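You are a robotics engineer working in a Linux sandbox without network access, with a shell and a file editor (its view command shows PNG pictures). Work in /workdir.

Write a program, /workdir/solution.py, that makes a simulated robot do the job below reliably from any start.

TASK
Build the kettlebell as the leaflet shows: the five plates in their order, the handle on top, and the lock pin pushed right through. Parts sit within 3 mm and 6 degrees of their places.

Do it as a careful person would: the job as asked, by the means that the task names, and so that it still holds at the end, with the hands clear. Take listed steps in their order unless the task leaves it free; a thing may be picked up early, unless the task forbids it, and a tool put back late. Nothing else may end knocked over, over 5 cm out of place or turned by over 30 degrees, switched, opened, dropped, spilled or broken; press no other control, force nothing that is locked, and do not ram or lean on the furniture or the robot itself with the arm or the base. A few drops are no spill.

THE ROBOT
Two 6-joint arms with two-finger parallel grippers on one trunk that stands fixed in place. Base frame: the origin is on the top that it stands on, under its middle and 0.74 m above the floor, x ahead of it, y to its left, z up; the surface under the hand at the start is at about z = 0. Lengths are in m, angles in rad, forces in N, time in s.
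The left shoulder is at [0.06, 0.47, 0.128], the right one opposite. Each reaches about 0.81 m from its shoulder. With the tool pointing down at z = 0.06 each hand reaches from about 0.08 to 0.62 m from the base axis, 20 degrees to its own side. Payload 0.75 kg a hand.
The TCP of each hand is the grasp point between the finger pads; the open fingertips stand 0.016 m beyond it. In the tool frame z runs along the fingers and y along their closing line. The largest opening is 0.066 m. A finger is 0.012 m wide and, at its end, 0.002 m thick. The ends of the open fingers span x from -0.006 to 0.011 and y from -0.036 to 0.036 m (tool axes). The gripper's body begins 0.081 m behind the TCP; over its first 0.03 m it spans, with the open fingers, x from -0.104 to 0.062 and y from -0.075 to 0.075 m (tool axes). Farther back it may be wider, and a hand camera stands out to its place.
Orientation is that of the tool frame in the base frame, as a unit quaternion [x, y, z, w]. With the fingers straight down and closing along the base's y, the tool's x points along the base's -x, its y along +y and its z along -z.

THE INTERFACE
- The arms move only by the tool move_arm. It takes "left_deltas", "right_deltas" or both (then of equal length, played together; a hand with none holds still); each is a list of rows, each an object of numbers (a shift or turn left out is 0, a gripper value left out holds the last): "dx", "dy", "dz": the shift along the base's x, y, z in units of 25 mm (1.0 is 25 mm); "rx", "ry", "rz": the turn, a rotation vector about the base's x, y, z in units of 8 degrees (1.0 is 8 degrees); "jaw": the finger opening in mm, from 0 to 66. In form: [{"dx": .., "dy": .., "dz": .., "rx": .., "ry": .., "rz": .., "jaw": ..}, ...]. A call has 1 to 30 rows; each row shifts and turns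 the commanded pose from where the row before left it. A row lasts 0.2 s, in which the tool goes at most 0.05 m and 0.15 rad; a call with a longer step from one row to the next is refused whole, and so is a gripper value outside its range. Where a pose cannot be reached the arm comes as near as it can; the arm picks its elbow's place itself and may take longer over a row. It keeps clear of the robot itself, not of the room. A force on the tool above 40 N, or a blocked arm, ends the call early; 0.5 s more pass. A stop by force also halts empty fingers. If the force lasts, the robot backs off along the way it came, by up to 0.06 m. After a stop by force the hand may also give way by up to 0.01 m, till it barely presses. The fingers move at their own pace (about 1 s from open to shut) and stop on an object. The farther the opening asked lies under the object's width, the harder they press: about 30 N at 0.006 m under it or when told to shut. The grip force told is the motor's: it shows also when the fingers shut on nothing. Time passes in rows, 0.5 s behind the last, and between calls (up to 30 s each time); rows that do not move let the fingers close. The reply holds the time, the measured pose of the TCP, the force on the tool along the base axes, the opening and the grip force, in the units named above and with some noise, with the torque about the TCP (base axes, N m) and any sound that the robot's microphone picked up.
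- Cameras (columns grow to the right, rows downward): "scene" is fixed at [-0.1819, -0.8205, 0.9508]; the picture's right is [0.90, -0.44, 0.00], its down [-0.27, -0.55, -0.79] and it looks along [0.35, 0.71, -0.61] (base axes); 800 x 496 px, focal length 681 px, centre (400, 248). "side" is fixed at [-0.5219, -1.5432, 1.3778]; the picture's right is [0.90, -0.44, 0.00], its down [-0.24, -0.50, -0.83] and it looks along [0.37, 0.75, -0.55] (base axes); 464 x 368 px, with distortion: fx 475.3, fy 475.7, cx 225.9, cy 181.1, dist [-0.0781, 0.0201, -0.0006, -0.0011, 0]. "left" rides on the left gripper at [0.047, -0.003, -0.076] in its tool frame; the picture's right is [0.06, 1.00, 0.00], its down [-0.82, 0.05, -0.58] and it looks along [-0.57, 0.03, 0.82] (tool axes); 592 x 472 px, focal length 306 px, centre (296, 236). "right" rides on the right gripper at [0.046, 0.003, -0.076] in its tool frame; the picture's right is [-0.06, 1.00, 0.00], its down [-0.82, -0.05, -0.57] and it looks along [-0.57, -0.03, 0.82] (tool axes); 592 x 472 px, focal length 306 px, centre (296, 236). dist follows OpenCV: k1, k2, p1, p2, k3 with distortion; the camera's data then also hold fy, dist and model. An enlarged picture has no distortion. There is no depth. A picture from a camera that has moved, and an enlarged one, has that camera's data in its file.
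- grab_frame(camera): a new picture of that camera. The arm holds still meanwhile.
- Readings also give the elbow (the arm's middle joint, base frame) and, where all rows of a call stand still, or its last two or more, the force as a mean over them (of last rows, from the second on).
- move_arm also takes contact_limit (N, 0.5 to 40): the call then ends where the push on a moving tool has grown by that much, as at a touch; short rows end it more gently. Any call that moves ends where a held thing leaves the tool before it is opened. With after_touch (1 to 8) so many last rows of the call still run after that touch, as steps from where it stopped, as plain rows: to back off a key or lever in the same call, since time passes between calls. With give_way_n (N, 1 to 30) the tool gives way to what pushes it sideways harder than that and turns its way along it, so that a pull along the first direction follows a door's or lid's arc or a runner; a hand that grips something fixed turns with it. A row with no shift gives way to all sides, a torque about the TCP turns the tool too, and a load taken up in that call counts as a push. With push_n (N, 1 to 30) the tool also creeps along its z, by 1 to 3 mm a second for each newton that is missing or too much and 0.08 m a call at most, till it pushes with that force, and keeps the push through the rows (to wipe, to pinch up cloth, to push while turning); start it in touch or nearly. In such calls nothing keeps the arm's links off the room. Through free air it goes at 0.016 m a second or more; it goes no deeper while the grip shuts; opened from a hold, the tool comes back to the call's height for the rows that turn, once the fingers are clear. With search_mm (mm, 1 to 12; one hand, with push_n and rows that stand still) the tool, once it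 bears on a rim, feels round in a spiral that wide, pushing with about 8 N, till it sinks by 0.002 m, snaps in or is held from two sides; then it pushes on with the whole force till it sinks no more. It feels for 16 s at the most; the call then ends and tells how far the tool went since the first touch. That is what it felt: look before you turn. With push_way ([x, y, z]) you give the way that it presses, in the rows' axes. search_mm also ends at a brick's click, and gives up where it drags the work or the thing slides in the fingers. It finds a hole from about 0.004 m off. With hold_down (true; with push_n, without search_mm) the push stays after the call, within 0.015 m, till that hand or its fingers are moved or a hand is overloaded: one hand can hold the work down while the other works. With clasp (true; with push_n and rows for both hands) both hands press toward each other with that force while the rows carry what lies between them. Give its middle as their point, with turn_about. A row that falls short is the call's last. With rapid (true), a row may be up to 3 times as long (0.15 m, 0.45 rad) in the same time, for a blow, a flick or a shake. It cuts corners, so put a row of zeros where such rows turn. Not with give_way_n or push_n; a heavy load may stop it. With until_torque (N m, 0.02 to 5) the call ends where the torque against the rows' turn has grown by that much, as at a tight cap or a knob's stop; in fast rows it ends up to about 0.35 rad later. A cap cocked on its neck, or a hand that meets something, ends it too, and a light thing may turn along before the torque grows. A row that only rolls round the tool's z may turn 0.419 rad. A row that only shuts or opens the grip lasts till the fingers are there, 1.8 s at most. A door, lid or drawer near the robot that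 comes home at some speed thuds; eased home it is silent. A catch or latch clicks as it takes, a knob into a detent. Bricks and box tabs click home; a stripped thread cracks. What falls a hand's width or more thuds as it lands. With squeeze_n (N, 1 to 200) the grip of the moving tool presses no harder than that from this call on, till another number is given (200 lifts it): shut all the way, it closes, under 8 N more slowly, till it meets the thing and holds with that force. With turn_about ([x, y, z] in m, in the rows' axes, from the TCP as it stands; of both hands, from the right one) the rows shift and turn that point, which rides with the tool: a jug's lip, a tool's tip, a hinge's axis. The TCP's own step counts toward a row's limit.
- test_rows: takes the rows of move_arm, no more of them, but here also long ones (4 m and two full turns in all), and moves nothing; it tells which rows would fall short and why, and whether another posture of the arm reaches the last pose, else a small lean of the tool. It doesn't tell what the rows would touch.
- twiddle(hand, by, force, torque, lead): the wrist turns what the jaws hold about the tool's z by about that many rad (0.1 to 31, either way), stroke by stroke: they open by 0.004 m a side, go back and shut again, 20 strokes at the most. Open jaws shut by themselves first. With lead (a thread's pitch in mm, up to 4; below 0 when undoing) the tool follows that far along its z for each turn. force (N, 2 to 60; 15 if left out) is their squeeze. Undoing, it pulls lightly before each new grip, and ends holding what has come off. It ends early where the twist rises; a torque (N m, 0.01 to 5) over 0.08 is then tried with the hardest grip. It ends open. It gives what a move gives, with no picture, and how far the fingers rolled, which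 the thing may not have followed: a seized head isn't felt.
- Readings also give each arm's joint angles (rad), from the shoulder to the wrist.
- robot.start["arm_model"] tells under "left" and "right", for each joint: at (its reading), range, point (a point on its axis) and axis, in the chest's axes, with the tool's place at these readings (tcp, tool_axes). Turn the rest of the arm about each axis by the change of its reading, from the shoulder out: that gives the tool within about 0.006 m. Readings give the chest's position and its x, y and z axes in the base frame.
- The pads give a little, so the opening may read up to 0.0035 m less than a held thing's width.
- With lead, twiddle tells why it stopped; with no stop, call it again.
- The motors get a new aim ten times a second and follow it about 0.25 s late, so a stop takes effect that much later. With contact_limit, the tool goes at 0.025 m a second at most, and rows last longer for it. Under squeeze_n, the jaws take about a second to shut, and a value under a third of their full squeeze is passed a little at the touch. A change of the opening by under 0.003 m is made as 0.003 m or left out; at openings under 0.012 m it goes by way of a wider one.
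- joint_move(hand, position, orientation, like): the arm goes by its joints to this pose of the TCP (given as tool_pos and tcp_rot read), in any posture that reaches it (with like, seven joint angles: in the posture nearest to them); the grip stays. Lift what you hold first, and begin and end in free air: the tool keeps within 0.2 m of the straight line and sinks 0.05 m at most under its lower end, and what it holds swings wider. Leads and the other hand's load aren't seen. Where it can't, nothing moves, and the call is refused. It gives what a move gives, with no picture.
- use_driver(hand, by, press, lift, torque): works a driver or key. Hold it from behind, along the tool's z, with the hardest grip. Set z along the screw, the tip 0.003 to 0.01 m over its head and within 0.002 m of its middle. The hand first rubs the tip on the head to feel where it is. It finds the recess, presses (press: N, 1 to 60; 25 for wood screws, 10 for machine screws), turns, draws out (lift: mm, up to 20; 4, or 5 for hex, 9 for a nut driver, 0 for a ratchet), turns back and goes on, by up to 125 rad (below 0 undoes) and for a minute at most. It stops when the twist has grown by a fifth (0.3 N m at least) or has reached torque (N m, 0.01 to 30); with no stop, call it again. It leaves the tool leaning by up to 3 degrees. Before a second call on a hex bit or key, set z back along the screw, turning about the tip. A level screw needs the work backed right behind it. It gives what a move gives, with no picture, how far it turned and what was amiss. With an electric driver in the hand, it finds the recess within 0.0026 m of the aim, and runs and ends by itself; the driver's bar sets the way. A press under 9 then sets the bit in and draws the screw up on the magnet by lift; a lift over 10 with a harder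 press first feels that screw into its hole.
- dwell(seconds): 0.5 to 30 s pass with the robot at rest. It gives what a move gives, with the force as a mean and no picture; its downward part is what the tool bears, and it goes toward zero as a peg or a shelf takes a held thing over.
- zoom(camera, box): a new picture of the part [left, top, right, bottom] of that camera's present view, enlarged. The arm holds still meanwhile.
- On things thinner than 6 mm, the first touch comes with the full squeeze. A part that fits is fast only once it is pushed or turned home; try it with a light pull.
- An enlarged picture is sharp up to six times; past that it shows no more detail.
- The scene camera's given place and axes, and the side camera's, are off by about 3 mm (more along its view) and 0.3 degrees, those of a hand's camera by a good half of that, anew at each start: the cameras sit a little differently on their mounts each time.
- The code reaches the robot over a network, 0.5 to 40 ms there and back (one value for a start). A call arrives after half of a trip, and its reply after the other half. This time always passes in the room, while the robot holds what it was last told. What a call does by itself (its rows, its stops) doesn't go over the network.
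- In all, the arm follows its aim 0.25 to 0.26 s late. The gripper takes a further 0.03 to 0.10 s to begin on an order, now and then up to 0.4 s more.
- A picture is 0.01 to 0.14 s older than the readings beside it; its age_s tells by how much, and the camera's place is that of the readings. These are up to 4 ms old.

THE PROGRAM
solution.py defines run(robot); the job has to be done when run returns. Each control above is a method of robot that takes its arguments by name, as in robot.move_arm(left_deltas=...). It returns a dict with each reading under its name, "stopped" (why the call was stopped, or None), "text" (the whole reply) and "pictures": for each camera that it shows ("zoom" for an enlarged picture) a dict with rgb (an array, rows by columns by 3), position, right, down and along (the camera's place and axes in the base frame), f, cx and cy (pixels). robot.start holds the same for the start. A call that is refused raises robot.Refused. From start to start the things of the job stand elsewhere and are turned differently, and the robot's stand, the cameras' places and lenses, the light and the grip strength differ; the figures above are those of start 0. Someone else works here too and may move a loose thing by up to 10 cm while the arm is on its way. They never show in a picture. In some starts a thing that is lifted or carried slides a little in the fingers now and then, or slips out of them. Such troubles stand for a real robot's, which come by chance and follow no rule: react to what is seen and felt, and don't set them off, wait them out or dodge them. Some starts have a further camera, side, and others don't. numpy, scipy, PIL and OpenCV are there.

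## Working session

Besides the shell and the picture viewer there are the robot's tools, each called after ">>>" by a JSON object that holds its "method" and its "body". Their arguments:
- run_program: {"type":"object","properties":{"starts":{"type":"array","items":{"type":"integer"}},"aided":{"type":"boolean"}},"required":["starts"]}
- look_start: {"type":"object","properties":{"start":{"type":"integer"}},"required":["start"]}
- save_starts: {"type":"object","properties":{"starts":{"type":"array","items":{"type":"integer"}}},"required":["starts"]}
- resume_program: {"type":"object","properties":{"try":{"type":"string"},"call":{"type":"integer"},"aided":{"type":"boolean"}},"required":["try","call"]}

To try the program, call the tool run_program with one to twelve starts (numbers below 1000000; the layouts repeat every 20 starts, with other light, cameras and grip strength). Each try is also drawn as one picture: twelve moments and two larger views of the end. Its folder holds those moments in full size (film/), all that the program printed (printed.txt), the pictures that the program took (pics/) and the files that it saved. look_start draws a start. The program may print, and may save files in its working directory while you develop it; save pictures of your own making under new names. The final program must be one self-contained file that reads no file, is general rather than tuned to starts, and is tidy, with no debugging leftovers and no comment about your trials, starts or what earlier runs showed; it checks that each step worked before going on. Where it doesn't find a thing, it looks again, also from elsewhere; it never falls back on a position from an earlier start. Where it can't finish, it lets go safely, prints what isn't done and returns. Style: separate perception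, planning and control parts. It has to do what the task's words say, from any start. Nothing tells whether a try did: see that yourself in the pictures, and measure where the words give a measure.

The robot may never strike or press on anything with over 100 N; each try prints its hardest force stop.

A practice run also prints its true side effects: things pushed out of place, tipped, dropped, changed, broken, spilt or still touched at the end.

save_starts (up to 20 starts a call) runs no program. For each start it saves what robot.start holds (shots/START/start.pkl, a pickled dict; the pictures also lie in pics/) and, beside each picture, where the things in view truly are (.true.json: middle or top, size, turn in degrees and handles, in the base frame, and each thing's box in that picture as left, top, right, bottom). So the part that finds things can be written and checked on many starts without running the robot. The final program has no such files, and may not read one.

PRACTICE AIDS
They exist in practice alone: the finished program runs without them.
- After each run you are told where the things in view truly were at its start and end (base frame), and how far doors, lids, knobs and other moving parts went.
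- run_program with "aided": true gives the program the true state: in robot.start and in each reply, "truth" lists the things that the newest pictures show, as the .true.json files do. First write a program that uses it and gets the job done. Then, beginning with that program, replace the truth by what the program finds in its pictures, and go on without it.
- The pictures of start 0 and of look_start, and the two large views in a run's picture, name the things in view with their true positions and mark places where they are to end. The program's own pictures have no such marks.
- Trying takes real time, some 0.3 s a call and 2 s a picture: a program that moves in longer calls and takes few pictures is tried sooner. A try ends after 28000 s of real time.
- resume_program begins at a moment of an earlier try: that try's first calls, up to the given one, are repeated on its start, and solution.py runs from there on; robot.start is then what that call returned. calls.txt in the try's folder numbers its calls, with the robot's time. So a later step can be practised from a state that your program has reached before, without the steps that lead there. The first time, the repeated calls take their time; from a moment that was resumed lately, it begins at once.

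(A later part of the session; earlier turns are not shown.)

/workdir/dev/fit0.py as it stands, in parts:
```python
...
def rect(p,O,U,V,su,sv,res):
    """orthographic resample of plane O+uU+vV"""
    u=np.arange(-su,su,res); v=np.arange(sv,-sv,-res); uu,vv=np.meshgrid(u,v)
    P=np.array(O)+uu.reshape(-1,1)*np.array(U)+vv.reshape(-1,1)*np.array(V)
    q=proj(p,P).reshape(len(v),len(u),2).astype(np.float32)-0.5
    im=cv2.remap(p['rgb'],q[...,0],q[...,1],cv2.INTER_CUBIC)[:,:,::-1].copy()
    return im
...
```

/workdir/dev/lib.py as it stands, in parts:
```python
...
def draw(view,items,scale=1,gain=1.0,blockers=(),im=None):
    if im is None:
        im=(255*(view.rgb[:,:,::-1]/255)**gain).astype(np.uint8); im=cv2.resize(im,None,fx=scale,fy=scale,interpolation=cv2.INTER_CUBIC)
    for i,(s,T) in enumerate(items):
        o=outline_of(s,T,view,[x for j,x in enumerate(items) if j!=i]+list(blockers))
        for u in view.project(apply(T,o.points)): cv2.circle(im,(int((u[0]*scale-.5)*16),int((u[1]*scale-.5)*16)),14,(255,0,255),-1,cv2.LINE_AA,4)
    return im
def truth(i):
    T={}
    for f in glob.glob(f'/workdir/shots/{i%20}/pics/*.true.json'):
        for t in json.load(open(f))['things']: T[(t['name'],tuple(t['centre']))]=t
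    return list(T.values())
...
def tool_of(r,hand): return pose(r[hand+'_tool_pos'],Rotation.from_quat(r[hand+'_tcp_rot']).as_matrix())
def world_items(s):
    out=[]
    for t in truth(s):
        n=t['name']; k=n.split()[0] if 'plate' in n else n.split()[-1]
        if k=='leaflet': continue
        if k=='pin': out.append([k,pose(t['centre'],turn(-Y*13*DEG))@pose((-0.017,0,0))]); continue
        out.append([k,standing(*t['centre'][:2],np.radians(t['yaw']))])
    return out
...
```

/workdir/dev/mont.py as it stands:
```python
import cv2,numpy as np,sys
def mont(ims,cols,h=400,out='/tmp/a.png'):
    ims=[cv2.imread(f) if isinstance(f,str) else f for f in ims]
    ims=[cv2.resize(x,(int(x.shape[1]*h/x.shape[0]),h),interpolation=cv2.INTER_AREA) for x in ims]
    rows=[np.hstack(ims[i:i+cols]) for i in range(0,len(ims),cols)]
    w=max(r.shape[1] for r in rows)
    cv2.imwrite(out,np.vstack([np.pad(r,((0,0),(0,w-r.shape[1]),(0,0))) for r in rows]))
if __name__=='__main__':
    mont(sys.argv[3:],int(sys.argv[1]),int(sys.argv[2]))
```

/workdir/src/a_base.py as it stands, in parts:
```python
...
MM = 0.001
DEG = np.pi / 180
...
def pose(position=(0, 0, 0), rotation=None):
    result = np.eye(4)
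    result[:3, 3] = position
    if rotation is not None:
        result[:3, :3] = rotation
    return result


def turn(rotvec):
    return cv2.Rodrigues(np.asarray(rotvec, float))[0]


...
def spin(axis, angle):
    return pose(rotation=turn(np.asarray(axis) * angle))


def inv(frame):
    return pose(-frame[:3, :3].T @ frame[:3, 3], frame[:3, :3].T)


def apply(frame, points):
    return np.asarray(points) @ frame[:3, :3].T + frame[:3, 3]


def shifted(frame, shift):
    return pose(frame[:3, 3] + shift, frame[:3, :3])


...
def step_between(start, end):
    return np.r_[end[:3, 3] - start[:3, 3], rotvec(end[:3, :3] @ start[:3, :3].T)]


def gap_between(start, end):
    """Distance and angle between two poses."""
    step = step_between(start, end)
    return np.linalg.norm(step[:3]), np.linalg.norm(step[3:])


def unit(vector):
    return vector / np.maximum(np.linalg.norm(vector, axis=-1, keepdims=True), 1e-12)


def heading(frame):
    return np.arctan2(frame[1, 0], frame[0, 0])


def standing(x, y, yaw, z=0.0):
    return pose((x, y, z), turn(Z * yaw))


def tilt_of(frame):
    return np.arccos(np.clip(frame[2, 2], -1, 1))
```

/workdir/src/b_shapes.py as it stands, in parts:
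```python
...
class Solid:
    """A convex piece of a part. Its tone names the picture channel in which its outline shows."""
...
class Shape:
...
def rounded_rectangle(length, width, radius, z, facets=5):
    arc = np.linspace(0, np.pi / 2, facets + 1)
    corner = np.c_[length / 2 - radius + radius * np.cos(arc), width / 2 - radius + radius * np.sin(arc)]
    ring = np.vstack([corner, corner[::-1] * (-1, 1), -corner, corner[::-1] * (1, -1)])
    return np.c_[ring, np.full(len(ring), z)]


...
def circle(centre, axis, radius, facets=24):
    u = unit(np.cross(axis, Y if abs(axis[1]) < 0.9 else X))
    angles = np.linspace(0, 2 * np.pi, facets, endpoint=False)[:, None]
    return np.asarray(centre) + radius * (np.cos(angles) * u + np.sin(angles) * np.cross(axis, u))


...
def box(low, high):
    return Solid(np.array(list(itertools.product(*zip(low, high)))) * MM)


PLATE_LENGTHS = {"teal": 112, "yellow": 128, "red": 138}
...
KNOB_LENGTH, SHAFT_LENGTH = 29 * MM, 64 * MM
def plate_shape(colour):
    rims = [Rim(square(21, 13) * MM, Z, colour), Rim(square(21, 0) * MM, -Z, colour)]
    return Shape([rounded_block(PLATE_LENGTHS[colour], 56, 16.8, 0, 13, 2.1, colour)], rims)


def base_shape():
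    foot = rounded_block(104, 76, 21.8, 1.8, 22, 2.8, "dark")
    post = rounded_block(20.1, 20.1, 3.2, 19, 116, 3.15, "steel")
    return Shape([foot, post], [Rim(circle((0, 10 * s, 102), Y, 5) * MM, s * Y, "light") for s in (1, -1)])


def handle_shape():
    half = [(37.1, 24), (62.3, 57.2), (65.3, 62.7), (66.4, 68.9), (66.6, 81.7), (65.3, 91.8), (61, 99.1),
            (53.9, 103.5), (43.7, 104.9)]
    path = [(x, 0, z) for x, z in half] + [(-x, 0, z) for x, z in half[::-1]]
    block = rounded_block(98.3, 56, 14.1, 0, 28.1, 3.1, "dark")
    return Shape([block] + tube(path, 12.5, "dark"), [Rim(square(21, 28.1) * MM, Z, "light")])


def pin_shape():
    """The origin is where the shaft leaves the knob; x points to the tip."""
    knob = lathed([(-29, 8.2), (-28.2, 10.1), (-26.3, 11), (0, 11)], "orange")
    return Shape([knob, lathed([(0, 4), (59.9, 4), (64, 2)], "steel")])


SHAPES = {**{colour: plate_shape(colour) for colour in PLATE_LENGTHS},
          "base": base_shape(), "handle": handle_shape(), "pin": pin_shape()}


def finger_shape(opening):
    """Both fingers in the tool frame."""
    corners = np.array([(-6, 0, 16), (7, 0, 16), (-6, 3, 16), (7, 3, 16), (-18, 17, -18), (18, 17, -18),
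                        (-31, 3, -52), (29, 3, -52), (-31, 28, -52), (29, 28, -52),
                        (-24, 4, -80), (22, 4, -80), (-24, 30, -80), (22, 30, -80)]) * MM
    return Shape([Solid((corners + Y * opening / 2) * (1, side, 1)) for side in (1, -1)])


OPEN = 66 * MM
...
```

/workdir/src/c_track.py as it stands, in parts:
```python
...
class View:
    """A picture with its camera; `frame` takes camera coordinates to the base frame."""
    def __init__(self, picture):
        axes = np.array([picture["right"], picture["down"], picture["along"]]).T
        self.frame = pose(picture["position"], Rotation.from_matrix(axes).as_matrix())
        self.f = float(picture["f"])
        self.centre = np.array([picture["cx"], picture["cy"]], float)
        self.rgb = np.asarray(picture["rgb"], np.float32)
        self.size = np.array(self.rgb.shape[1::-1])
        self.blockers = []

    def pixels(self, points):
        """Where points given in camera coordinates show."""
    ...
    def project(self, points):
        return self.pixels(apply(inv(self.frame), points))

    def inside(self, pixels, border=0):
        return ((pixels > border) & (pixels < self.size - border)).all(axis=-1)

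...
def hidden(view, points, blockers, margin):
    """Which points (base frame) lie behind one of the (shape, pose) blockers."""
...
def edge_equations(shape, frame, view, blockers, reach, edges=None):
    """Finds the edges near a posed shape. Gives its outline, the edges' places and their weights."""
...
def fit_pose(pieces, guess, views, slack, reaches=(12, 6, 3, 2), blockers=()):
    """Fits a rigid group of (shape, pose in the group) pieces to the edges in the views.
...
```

View /tmp/a.png

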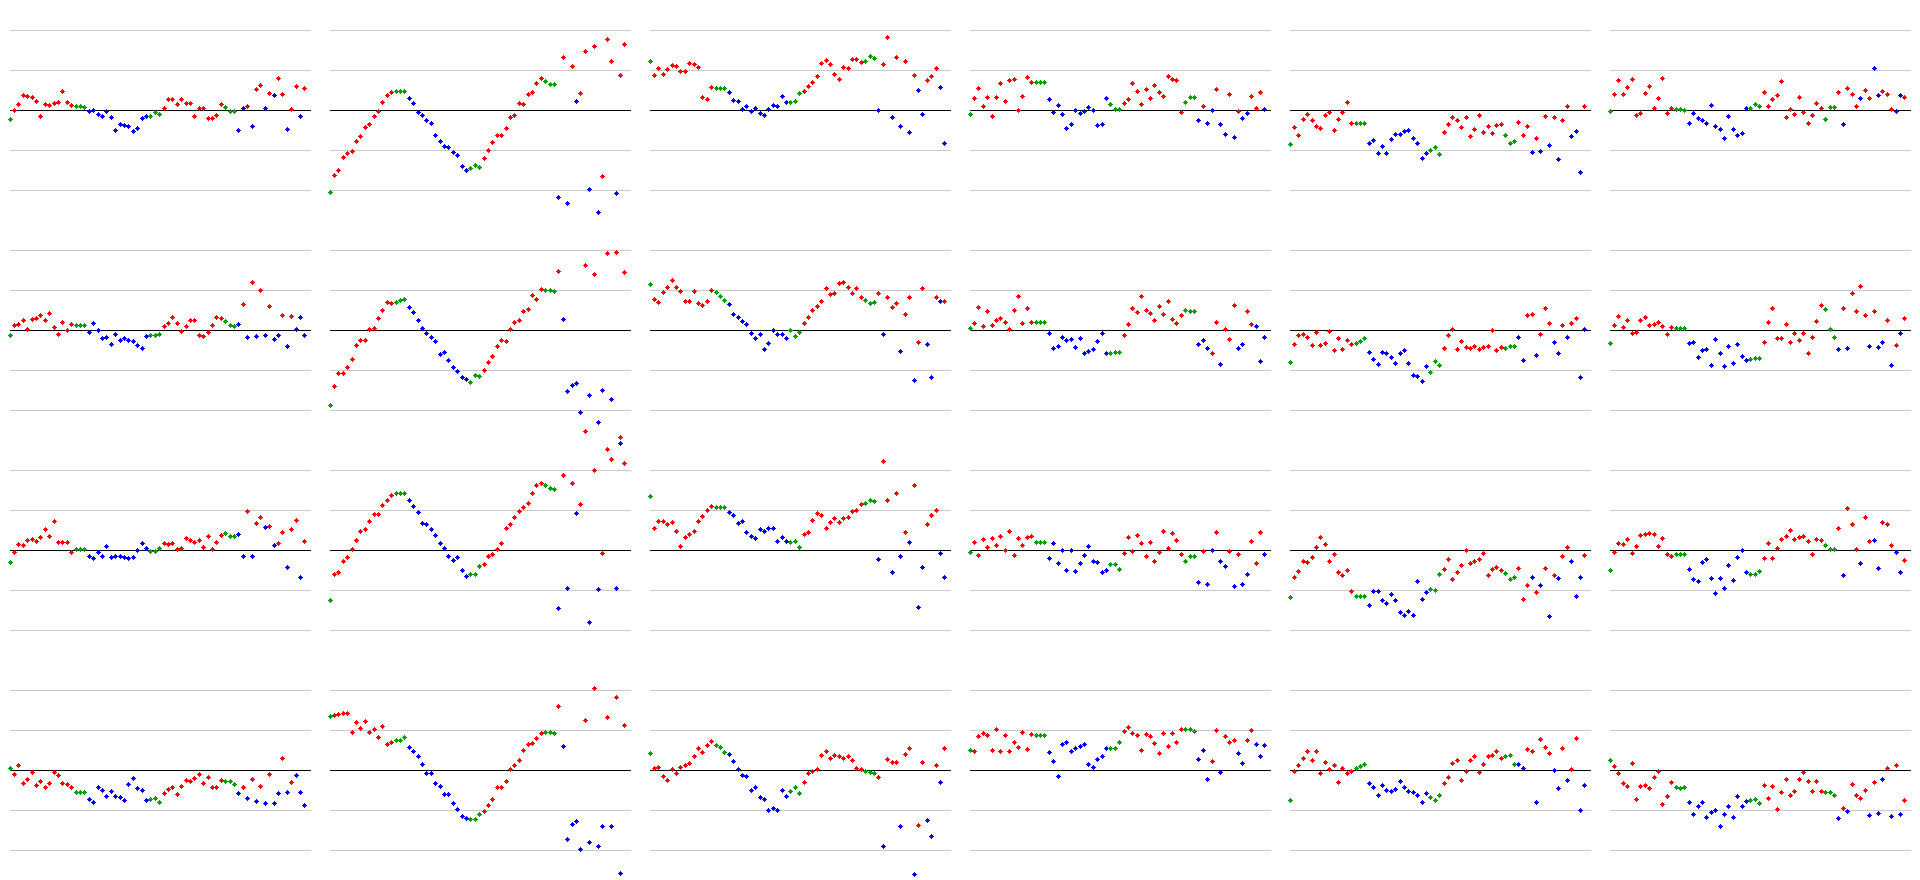

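```bash
cd /workdir; cat > dev/t.py <<'E'
exec(open('/workdir/dev/lib.py').read())
# leaflet + mast + cradle measurement overlays
def board(W,Ls,lean,x0):
    top=np.array([x0+Ls*np.sin(lean),0,Ls*np.cos(lean)])
    pts=[np.array([x0,0,0])+s*Y*W/2 for s in(1,-1)]+[top+s*Y*W/2 for s in(1,-1)]
    return Shape([Solid(np.vstack([pts,np.array(pts)+(2,0,0)])*MM,'light')])
res=[]
for lean in (22,25,28,30,32,35):
  for x0 in (-105,-97,-90):
    sc=[]
    for s in (0,3,5,7,9,10,11,14,16,18):
        t=[t for t in truth(s) if t['name']=='leaflet'][0]; v=View(pickle.load(open(f'shots/{s}/start.pkl','rb'))['pictures']['scene'])
        T=standing(*t['centre'][:2],np.radians(t['yaw']+90)); f=fit_pose([(board(420,265/np.cos(lean*DEG),lean*DEG,x0),np.eye(4))],T,[v],np.array([.01,.01,.004,.003,.003,.03]))
        sc.append(np.r_[f.support,step_between(T,f.frame)[:3]*1000])
    res.append((lean,x0,np.median(sc,0)))
for r in res: print(r)
ims=[]
mast=Shape([Solid(np.vstack([circle((0,0,0),Z,45),circle((0,0,100),Z,45)])*MM,'dark'),Solid(np.vstack([circle((0,0,90),Z,25),circle((-230,0,560),Z,25)])*MM,'dark')])
for s in (0,1,4,10,17,19):
    v=View(pickle.load(open(f'shots/{s}/start.pkl','rb'))['pictures']['scene']); it=[(mast,np.eye(4))]
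    for t in truth(s):
        if t['name']=='leaflet': it.append((board(420,265/np.cos(30*DEG),30*DEG,-97),standing(*t['centre'][:2],np.radians(t['yaw']+90))))
        if t['name']=='lock pin': it.append((Shape([Solid(box((0,-21,0),(42,21,19)).vertices*1.,'dark')]),pose(np.array(t['centre'])*[1,1,0]+(-.017,0,0))))
    it.append((Shape([Solid(np.vstack([circle((0,0,0),Z,110),circle((0,0,130),Z,70)])*MM,'dark')]),pose((.06,.47,0))))
    ims.append(draw(v,it,gain=.7))
mont(ims,3,420)
E
python3 dev/t.py
```

```text
(22, -105, array([ 0.43, 12.95, -7.57, -2.35]))
(22, -97, array([ 0.44,  8.29, -5.19, -2.63]))
(22, -90, array([ 0.46,  0.79, -5.57, -3.28]))
(25, -105, array([ 0.51, 14.8 , -7.68,  3.17]))
(25, -97, array([ 0.55,  8.56, -5.91,  3.57]))
(25, -90, array([ 0.6 ,  2.4 , -6.55,  9.35]))
(28, -105, array([ 0.77,  9.71, -5.49,  4.81]))
(28, -97, array([ 0.76,  2.1 , -5.3 ,  4.6 ]))
(28, -90, array([ 0.77, -4.56, -5.24,  4.4 ]))
(30, -105, array([ 0.77, 17.79,  5.29, -7.86]))
(30, -97, array([ 0.77, 10.  ,  5.41, -8.49]))
(30, -90, array([ 0.77,  3.21,  5.53, -8.99]))
(32, -105, array([ 0.53, -1.22, -1.61, -4.53]))
(32, -97, array([ 0.52, -5.16, -1.18, -4.83]))
(32, -90, array([  0.54, -10.31,  -0.44,  -5.56]))
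(35, -105, array([ 0.47, -4.91, -0.64, -2.62]))
(35, -97, array([0.42, 1.3 , 4.55, 3.61]))
(35, -90, array([ 0.41, -4.01,  5.56,  1.64]))
```

View /tmp/a.png

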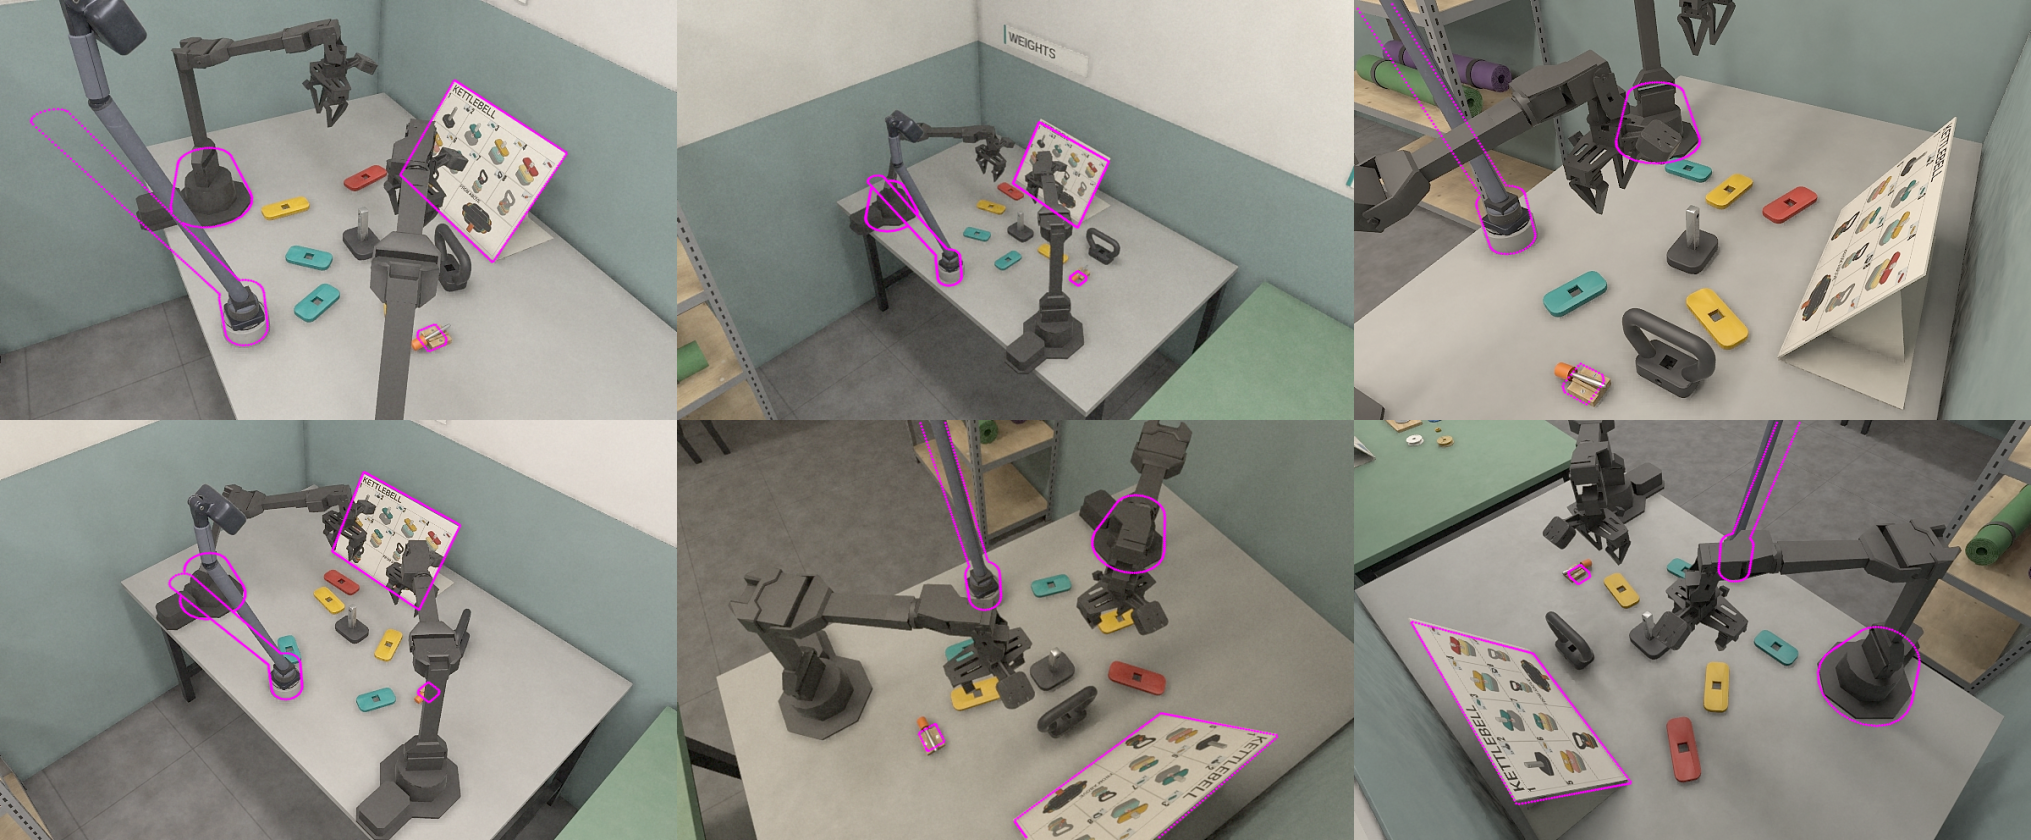

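```bash
cd /workdir; python3 - <<'E'
s=open('src/b_shapes.py').read()
s=s.replace('''SHAPES = {**{colour: plate_shape(colour) for colour in PLATE_LENGTHS},
          "base": base_shape(), "handle": handle_shape(), "pin": pin_shape()}
''','''def leaflet_shape():
    """The origin is the middle of the board's lower edge; it leans back along x."""
    board = [(x + d, y, z) for x, z in ((0, 0), (147, 265)) for y in (-210, 210) for d in (0, 2)]
    prop = [(x, y, z) for x, z in ((10, 0), (193, 0), (140, 230)) for y in (-205, 205)]
    return Shape([Solid(np.array(board) * MM, "light"), Solid(np.array(prop) * MM)])


def column(*discs):
    return Solid(np.vstack([circle(centre, Z, radius, 12) for centre, radius in discs]) * MM)


SHAPES = {**{colour: plate_shape(colour) for colour in PLATE_LENGTHS},
          "base": base_shape(), "handle": handle_shape(), "pin": pin_shape(), "leaflet": leaflet_shape(),
          "cradle": Shape([box((0, -22, 0), (43, 22, 15))]),
          "trunk": Shape([column(((0, 0, 0), 47), ((0, 0, 100), 47)), column(((0, 0, 90), 30), ((-150, 0, 600), 35))]),
          "pedestal": Shape([column(((0, 0, 0), 115), ((0, 0, 170), 70))])}


@dataclass(eq=False)
class Thing:
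    kind: str
    frame: np.ndarray

    @property
    def body(self):
        return SHAPES[self.kind], self.frame

    @property
    def place(self):
        return self.frame[:3, 3]
''')
open('src/b_shapes.py','w').write(s)
s=open('src/c_track.py').read()
s=s.replace('''        self.blockers = []
''','''        self.blockers = []
        self.hsv = None
''')
open('src/c_track.py','w').write(s)
E
cat > src/d_find.py <<'E'

# ----------------------------------------------------------------------------------------------
# Perception: finding the parts
# ----------------------------------------------------------------------------------------------

WORK_AREA = ((-0.09, 0.72), (-0.58, 0.62))
ON_TABLE = np.array([20 * MM, 20 * MM, 5 * MM, 1 * DEG, 1 * DEG, 10 * DEG])


def area_grid(spacing):
    xs, ys = (np.arange(low, high, spacing) for low, high in WORK_AREA)
    return np.array([(x, y, 0.0) for x in xs for y in ys])


def balanced_hsv(view):
    """Hue in degrees, saturation, and brightness as a multiple of the bare table's."""
    if view.hsv is None:
        pixels = view.project(area_grid(0.02))
        pixels = pixels[view.inside(pixels)].astype(int)
        colours = view.rgb[pixels[:, 1], pixels[:, 0]] if len(pixels) > 30 else view.rgb.reshape(-1, 3)[::97]
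        grey = colours[np.ptp(colours, axis=1) < 0.27 * colours.max(axis=1) + 1]
        level = grey.mean(axis=1)
        bright = level > 0.55 * np.percentile(level, 90)
        white = np.median(grey[bright], axis=0)
        view.hsv = cv2.cvtColor(cv2.GaussianBlur(view.rgb / white, (0, 0), 0.7).astype(np.float32), cv2.COLOR_RGB2HSV)
    return view.hsv


def colour_mask(view, kind):
    hue, saturation, value = np.moveaxis(balanced_hsv(view), 2, 0)
    if kind in ("base", "handle"):
        return (value < 0.62) & (saturation < 0.4)
    if kind == "leaflet":
        return (value > 1.12) & (saturation < 0.25)
    middle, width, least = {"teal": (178, 22, 0.33), "yellow": (45, 11, 0.55), "red": (0, 11, 0.45),
                            "pin": (21, 10, 0.55)}[kind]
    return (np.abs((hue - middle + 180) % 360 - 180) < width) & (saturation > least) & (value > 0.25)


def open_mask(view, blockers):
    """Pixels that none of the blockers covers."""
    covered = np.zeros(view.rgb.shape[:2], np.uint8)
    for shape, frame in [*view.blockers, *blockers]:
        for solid in shape.solids:
            corners = apply(inv(view.frame) @ frame, solid.vertices)
            if corners[:, 2].max() > 0.01:
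                cv2.fillConvexPoly(covered, cv2.convexHull(view.pixels(corners).astype(np.int32)), 1)
    return covered == 0


def probes(kind):
    """Points that lie within a part, and points beside it, in the part's frame."""
    if kind in PLATE_LENGTHS:
        length = PLATE_LENGTHS[kind]
        inner = [(x, y, 8) for x in np.linspace(-length / 2 + 9, length / 2 - 9, 6) for y in (-19, 19)]
        outer = rounded_rectangle(length + 26, 82, 28, 6, 2)
    elif kind == "base":
        inner = [(x, y, 12) for x in (-42, -20, 20, 42) for y in (-28, 0, 28)]
        outer = rounded_rectangle(140, 112, 40, 10, 2)
    elif kind == "handle":
        inner = [solid.middle / MM for solid in SHAPES[kind].solids[1:]] + [(-22, 0, 105), (22, 0, 105)]
        inner += [(x, y, 14) for x in (-38, 0, 38) for y in (-18, 18)]
        outer = [(x, y, z) for x, z in ((-98, 85), (98, 85), (-72, 10), (72, 10)) for y in (-15, 15)]
        outer += [(x, 0, z) for x in (-30, 0, 30) for z in (68, 136)] + [(0, -50, 5), (0, 50, 5)]
    elif kind == "pin":
        inner = [(x, y, 0) for x in (-23, -14, -5) for y in (-5, 5)]
        outer = [(x, y, 0) for x in (-24, -4) for y in (-22, 22)] + [(-42, 0, 0), (14, 0, 0)]
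    else:
        def on_board(pairs):
            return [(0.485 * up, across, 0.875 * up) for across, up in pairs]
        across, ups = np.linspace(-190, 190, 9), np.linspace(20, 280, 6)
        inner = on_board([(a, u) for a in across for u in (12, 292)] + [(a, u) for a in (-200, 200) for u in ups])
        outer = on_board([(a, 320) for a in across] + [(a, u) for a in (-228, 228) for u in ups])
        outer += [(-18, a, 0) for a in across]
    return np.array(inner) * MM, np.array(outer) * MM


def rest_poses(kind):
    """The ways in which a part may rest on the table, with its origin above (0, 0)."""
    half_turn, full_turn = np.arange(0, np.pi, 15 * DEG), np.arange(0, 2 * np.pi, 15 * DEG)
    if kind == "leaflet":
        rests = [(np.eye(4), np.arange(-24, 25, 4) * DEG)]
    elif kind == "pin":
        rests = [(pose(Z * 17 * MM, turn(-Y * 13 * DEG)), full_turn), (pose(Z * 11 * MM), full_turn)]
    elif kind == "handle":
        rests = [(np.eye(4), half_turn), (pose(Z * 32 * MM, turn(X * 101 * DEG)), full_turn)]
    else:
        rests = [(np.eye(4), half_turn)]
    return [spin(Z, yaw) @ rest for rest, yaws in rests for yaw in yaws]


def probe_scores(view, mask, clear, inner, outer):
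    """How well the probes of each candidate (first axis) agree with the colour mask."""
    shares = []
    for points in (inner, outer):
        pixels = view.project(points)
        columns, rows = np.moveaxis(np.clip(pixels, 0, view.size - 1).astype(int), -1, 0)
        seen = view.inside(pixels) & clear[rows, columns]
        shares.append(((mask[rows, columns] & seen).sum(axis=-1), seen.sum(axis=-1), points.shape[-2]))
    (hits, seen, total), (stray, seen_beside, total_beside) = shares
    return (hits / np.maximum(seen, 0.6 * total) * np.minimum(1, 2.5 * seen_beside / total_beside)
            - stray / np.maximum(seen_beside, 1))


def candidates(kind, view, blockers):
    """Rough poses of a kind of part in one view, the likeliest first."""
    mask, clear = colour_mask(view, kind), open_mask(view, blockers)
    inner, outer = probes(kind)
    places = area_grid({"pin": 5 * MM, "leaflet": 12 * MM}.get(kind, 8 * MM))
    if kind != "leaflet":
        near = cv2.dilate((mask & clear).astype(np.uint8), np.ones((3, 3), np.uint8)) > 0
        pixels = view.project(places[:, None] + np.array([(0, 0, 12), (16, 0, 12), (-16, 0, 12), (0, 16, 12),
                                                          (0, -16, 12)]) * MM)
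        columns, rows = np.moveaxis(np.clip(pixels, 0, view.size - 1).astype(int), -1, 0)
        places = places[(near[rows, columns] & view.inside(pixels)).any(axis=1)]
    else:
        places = places[places[:, 0] > 0.25]
    if len(places) == 0:
        return []
    rests = rest_poses(kind)
    scores = np.array([probe_scores(view, mask, clear, places[:, None] + apply(rest, inner),
                                    places[:, None] + apply(rest, outer)) for rest in rests])
    found = []
    while len(found) < 4 and scores.max() > 0.45:
        rest, place = np.unravel_index(scores.argmax(), scores.shape)
        found.append(shifted(rests[rest], places[place]))
        scores[:, np.linalg.norm(places - places[place], axis=1) < 0.04] = 0
    return found


def colour_share(kind, frame, view, blockers):
    """Share of the visible probes within the part that have its colour."""
    points = apply(frame, probes(kind)[0])
    pixels = view.project(points)
    pixels = pixels[view.inside(pixels) & ~hidden(view, points, [*view.blockers, *blockers], 0)].astype(int)
    return colour_mask(view, kind)[pixels[:, 1], pixels[:, 0]].mean() if len(pixels) >= 3 else 0.0


def refine(kind, guess, view, blockers=(), slack=ON_TABLE, off_by=10 * MM):
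    """The part's pose near the guess, or None where the picture doesn't bear it out."""
    reach = np.clip(off_by * view.f / np.linalg.norm(guess[:3, 3] - view.frame[:3, 3]), 5, 40)
    reaches = np.round(np.geomspace(reach, 2, 2 + int(np.log2(reach))))
    fit = fit_pose([(SHAPES[kind], np.eye(4))], guess, [view], slack, reaches, blockers)
    enough = fit.support > (0.5 if kind == "leaflet" else 0.65) and fit.count >= 20
    return fit if enough and colour_share(kind, fit.frame, view, blockers) > 0.7 else None


def pin_guesses(frame):
    """The knob alone doesn't tell where the pin points: all rest poses about the knob's middle."""
    middle = apply(frame, -X * KNOB_LENGTH / 2)
    return [shifted(rest, (middle - apply(rest, -X * KNOB_LENGTH / 2)) * (1, 1, 0)) for rest in rest_poses("pin")]


def edge_score(kind, frame, view, blockers):
    return edge_equations(SHAPES[kind], frame, view, blockers, 5)[2].mean(dtype=float)


def detect(kind, view, blockers=()):
    """All parts of a kind that one view shows, the best seen first."""
    fits = []
    for guess in candidates(kind, view, blockers):
        guesses = [guess]
        if kind == "pin":
            guesses = sorted(pin_guesses(guess), key=lambda g: -edge_score(kind, g, view, blockers))[:8]
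        tries = [fit for fit in (refine(kind, g, view, blockers) for g in guesses) if fit]
        if tries:
            fits.append(max(tries, key=lambda fit: fit.support))
    return sorted(fits, key=lambda fit: -fit.support * np.sqrt(fit.count))

E
cat > dev/t.py <<'E'
exec(open('/workdir/dev/lib.py').read())
import time, warnings; warnings.simplefilter('ignore')
for s in range(int(sys.argv[1]),20,2):
    st=pickle.load(open(f'shots/{s}/start.pkl','rb')); W=world_items(s)
    W+=[['leaflet',standing(*t['centre'][:2],np.radians(t['yaw']+90))@pose((-.096,0,0))] for t in truth(s) if t['name']=='leaflet']
    for cam in('scene','left','right'):
        v=View(st['pictures'][cam]); t0=time.time()
        if cam!='scene': v.blockers=[(finger_shape(OPEN),tool_of(st,cam))]
        else: v.blockers=[(SHAPES['trunk'],np.eye(4))]
        line=f'{s} {cam[0]}:'
        for k in('base','handle','pin','teal','yellow','red','leaflet'):
            for f in detect(k,v):
                d=[(np.linalg.norm(T[:2,3]-f.frame[:2,3]),T) for kk,T in W if kk==k]
                if not d: line+=f' {k[:2]}?'; continue
                d,T=min(d,key=lambda a:a[0]); a=(heading(f.frame)-heading(T))/DEG; a=(a+90)%180-90 if k!='pin' else a
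                bad=d>(.02 if cam=='scene' else .045) or abs(a)>8 or gap_between(pose(rotation=spin(Z,0)[:3,:3]),np.eye(4))[1]>1 or abs(tilt_of(f.frame)-tilt_of(T))>8*DEG
                line+=f' {k[:2]}'+(f'!({d*1000:.0f},{a:.0f},t{tilt_of(f.frame)/DEG:.0f},{f.support:.2f},{f.count})' if bad else '')
        print(line,'%.1fs'%(time.time()-t0))
E
export OMP_NUM_THREADS=1; python3 dev/t.py 0 > /tmp/o0 & python3 dev/t.py 1 > /tmp/o1; wait; sort -n /tmp/o0 /tmp/o1 | paste - - -
cat > dev/t2.py <<'E'
exec(open('/workdir/dev/fit0.py').read())
exec(open('/workdir/dev/lib.py').read())
ims=[]
for s in range(20):
    p=pickle.load(open(f'shots/{s}/start.pkl','rb'))['pictures']['scene']; v=View(p)
    f=detect('leaflet',v); t=[t for t in truth(s) if t['name']=='leaflet']
    T=f[0].frame if f else standing(*t[0]['centre'][:2],np.radians(t[0]['yaw']+90))@pose((-.096,0,0))
    ims.append(rect(p,apply(T,(.0735,0,.1325)),-T[:3,1],T[:3,:3]@unit(np.array([147,0,265.])),.21,.15,.00105))
mont(ims,5,285)
E
python3 dev/t2.py
```

```text
0 l: ba ye re le 2.5s	0 r: ba ha pi ye 3.6s	0 s: ba ha pi te te ye re 3.1s
1 l: ba ye re le 3.2s	1 r: ba pi!(18,-6,t0,0.90,44) ye 1.9s	1 s: ba!(24,-1,t0,0.93,100) ha!(25,-0,t0,0.98,129) pi!(23,-1,t13,0.95,40) pi!(21,-1,t13,0.93,39) te!(24,-4,t0,0.88,72) te!(21,2,t0,0.77,63) ye!(28,-3,t0,0.91,79) re!(28,-2,t0,0.92,84) 4.6s
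2 l: ba ye re 3.7s	2 r: ye 1.6s	2 s: ba ha pi!(14,-20,t0,0.77,30) pi te te ye ye re 4.9s
3 l: ba ye re le 3.0s	3 r: ha pi ye 4.5s	3 s: ba ha pi!(11,5,t0,0.85,35) pi!(15,-12,t0,0.68,27) te te ye 3.6s
4 l: ba te ye re le? le? le? 2.7s	4 r: ba ba!(413,66,t0,0.69,20) pi te ye 3.0s	4 s: ba ha pi te te ye ye re le? 4.2s
5 l: ba te ye re 3.1s	5 r: re 2.7s	5 s: ba ha te te ye 3.7s
6 l: ye ye re 2.1s	6 r: ha pi!(8,-0,t0,0.85,46) ye 2.0s	6 s: pi!(3,12,t13,0.90,36) te te ye ye re 4.7s
7 l: ba!(626,-27,t2,0.78,83) re le 2.7s	7 r: ye 2.2s	7 s: ba ha te te ye ye re 6.1s
8 l: ye re 3.8s	8 r: ha ye 1.3s	8 s: ba ha pi te te ye re le!(21,0,t1,0.91,219) 6.6s
9 l: ye re le 1.8s	9 r: ha ye 1.8s	9 s: ba ha pi te ye ye re 6.4s
10 l: ba ye re 2.5s	10 r: ba ha ye 1.5s	10 s: ba pi!(10,25,t13,0.76,31) te te ye ye re 3.2s
11 l: ba ye ye re le le!(112,-2,t0,0.52,54) 2.6s	11 r: ha ye 2.2s	11 s: ba pi!(7,11,t0,0.85,33) te te ye ye re 4.8s
12 l: ba te ye ye re le? 2.2s	12 r: 1.0s	12 s: ba ha pi te te ye ye re 4.3s
13 l: ha re 2.9s	13 r: ha re 1.7s	13 s: ba ha pi te te ye 5.3s
14 l: ha!(22,-5,t101,0.81,50) ye re 2.9s	14 r: ba ha pi te ye 4.1s	14 s: ba ha pi te te ye re 4.3s
15 l: ye re 3.0s	15 r: ha pi!(22,1,t0,0.85,44) ye 2.1s	15 s: ba pi pi!(5,6,t0,0.67,28) te ye re le le!(111,-0,t1,0.81,117) le!(70,-0,t1,0.76,120) 4.8s
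16 l: ye ye re 3.1s	16 r: ye 2.7s	16 s: ba ha pi te te ye ye re 4.7s
17 l: ba ye re 2.9s	17 r: ba 4.3s	17 s: ba ha pi!(5,0,t0,0.73,32) te ye re 3.8s
18 l: ye re le 2.4s	18 r: ba ha ye 3.2s	18 s: ba te ye ye re 3.2s
19 l: ye re 3.9s	19 r: ba ha ye 3.5s	19 s: ba ha pi!(21,-1,t13,0.90,38) pi!(27,-16,t0,0.80,32) te ye ye re le 5.3sTraceback (most recent call last):
  File "/workdir/dev/t2.py", line 7, in <module>
    T=f[0].frame if f else standing(*t[0]['centre'][:2],np.radians(t[0]['yaw']+90))@pose((-.096,0,0))
                                     ~^^^
IndexError: list index out of range
```

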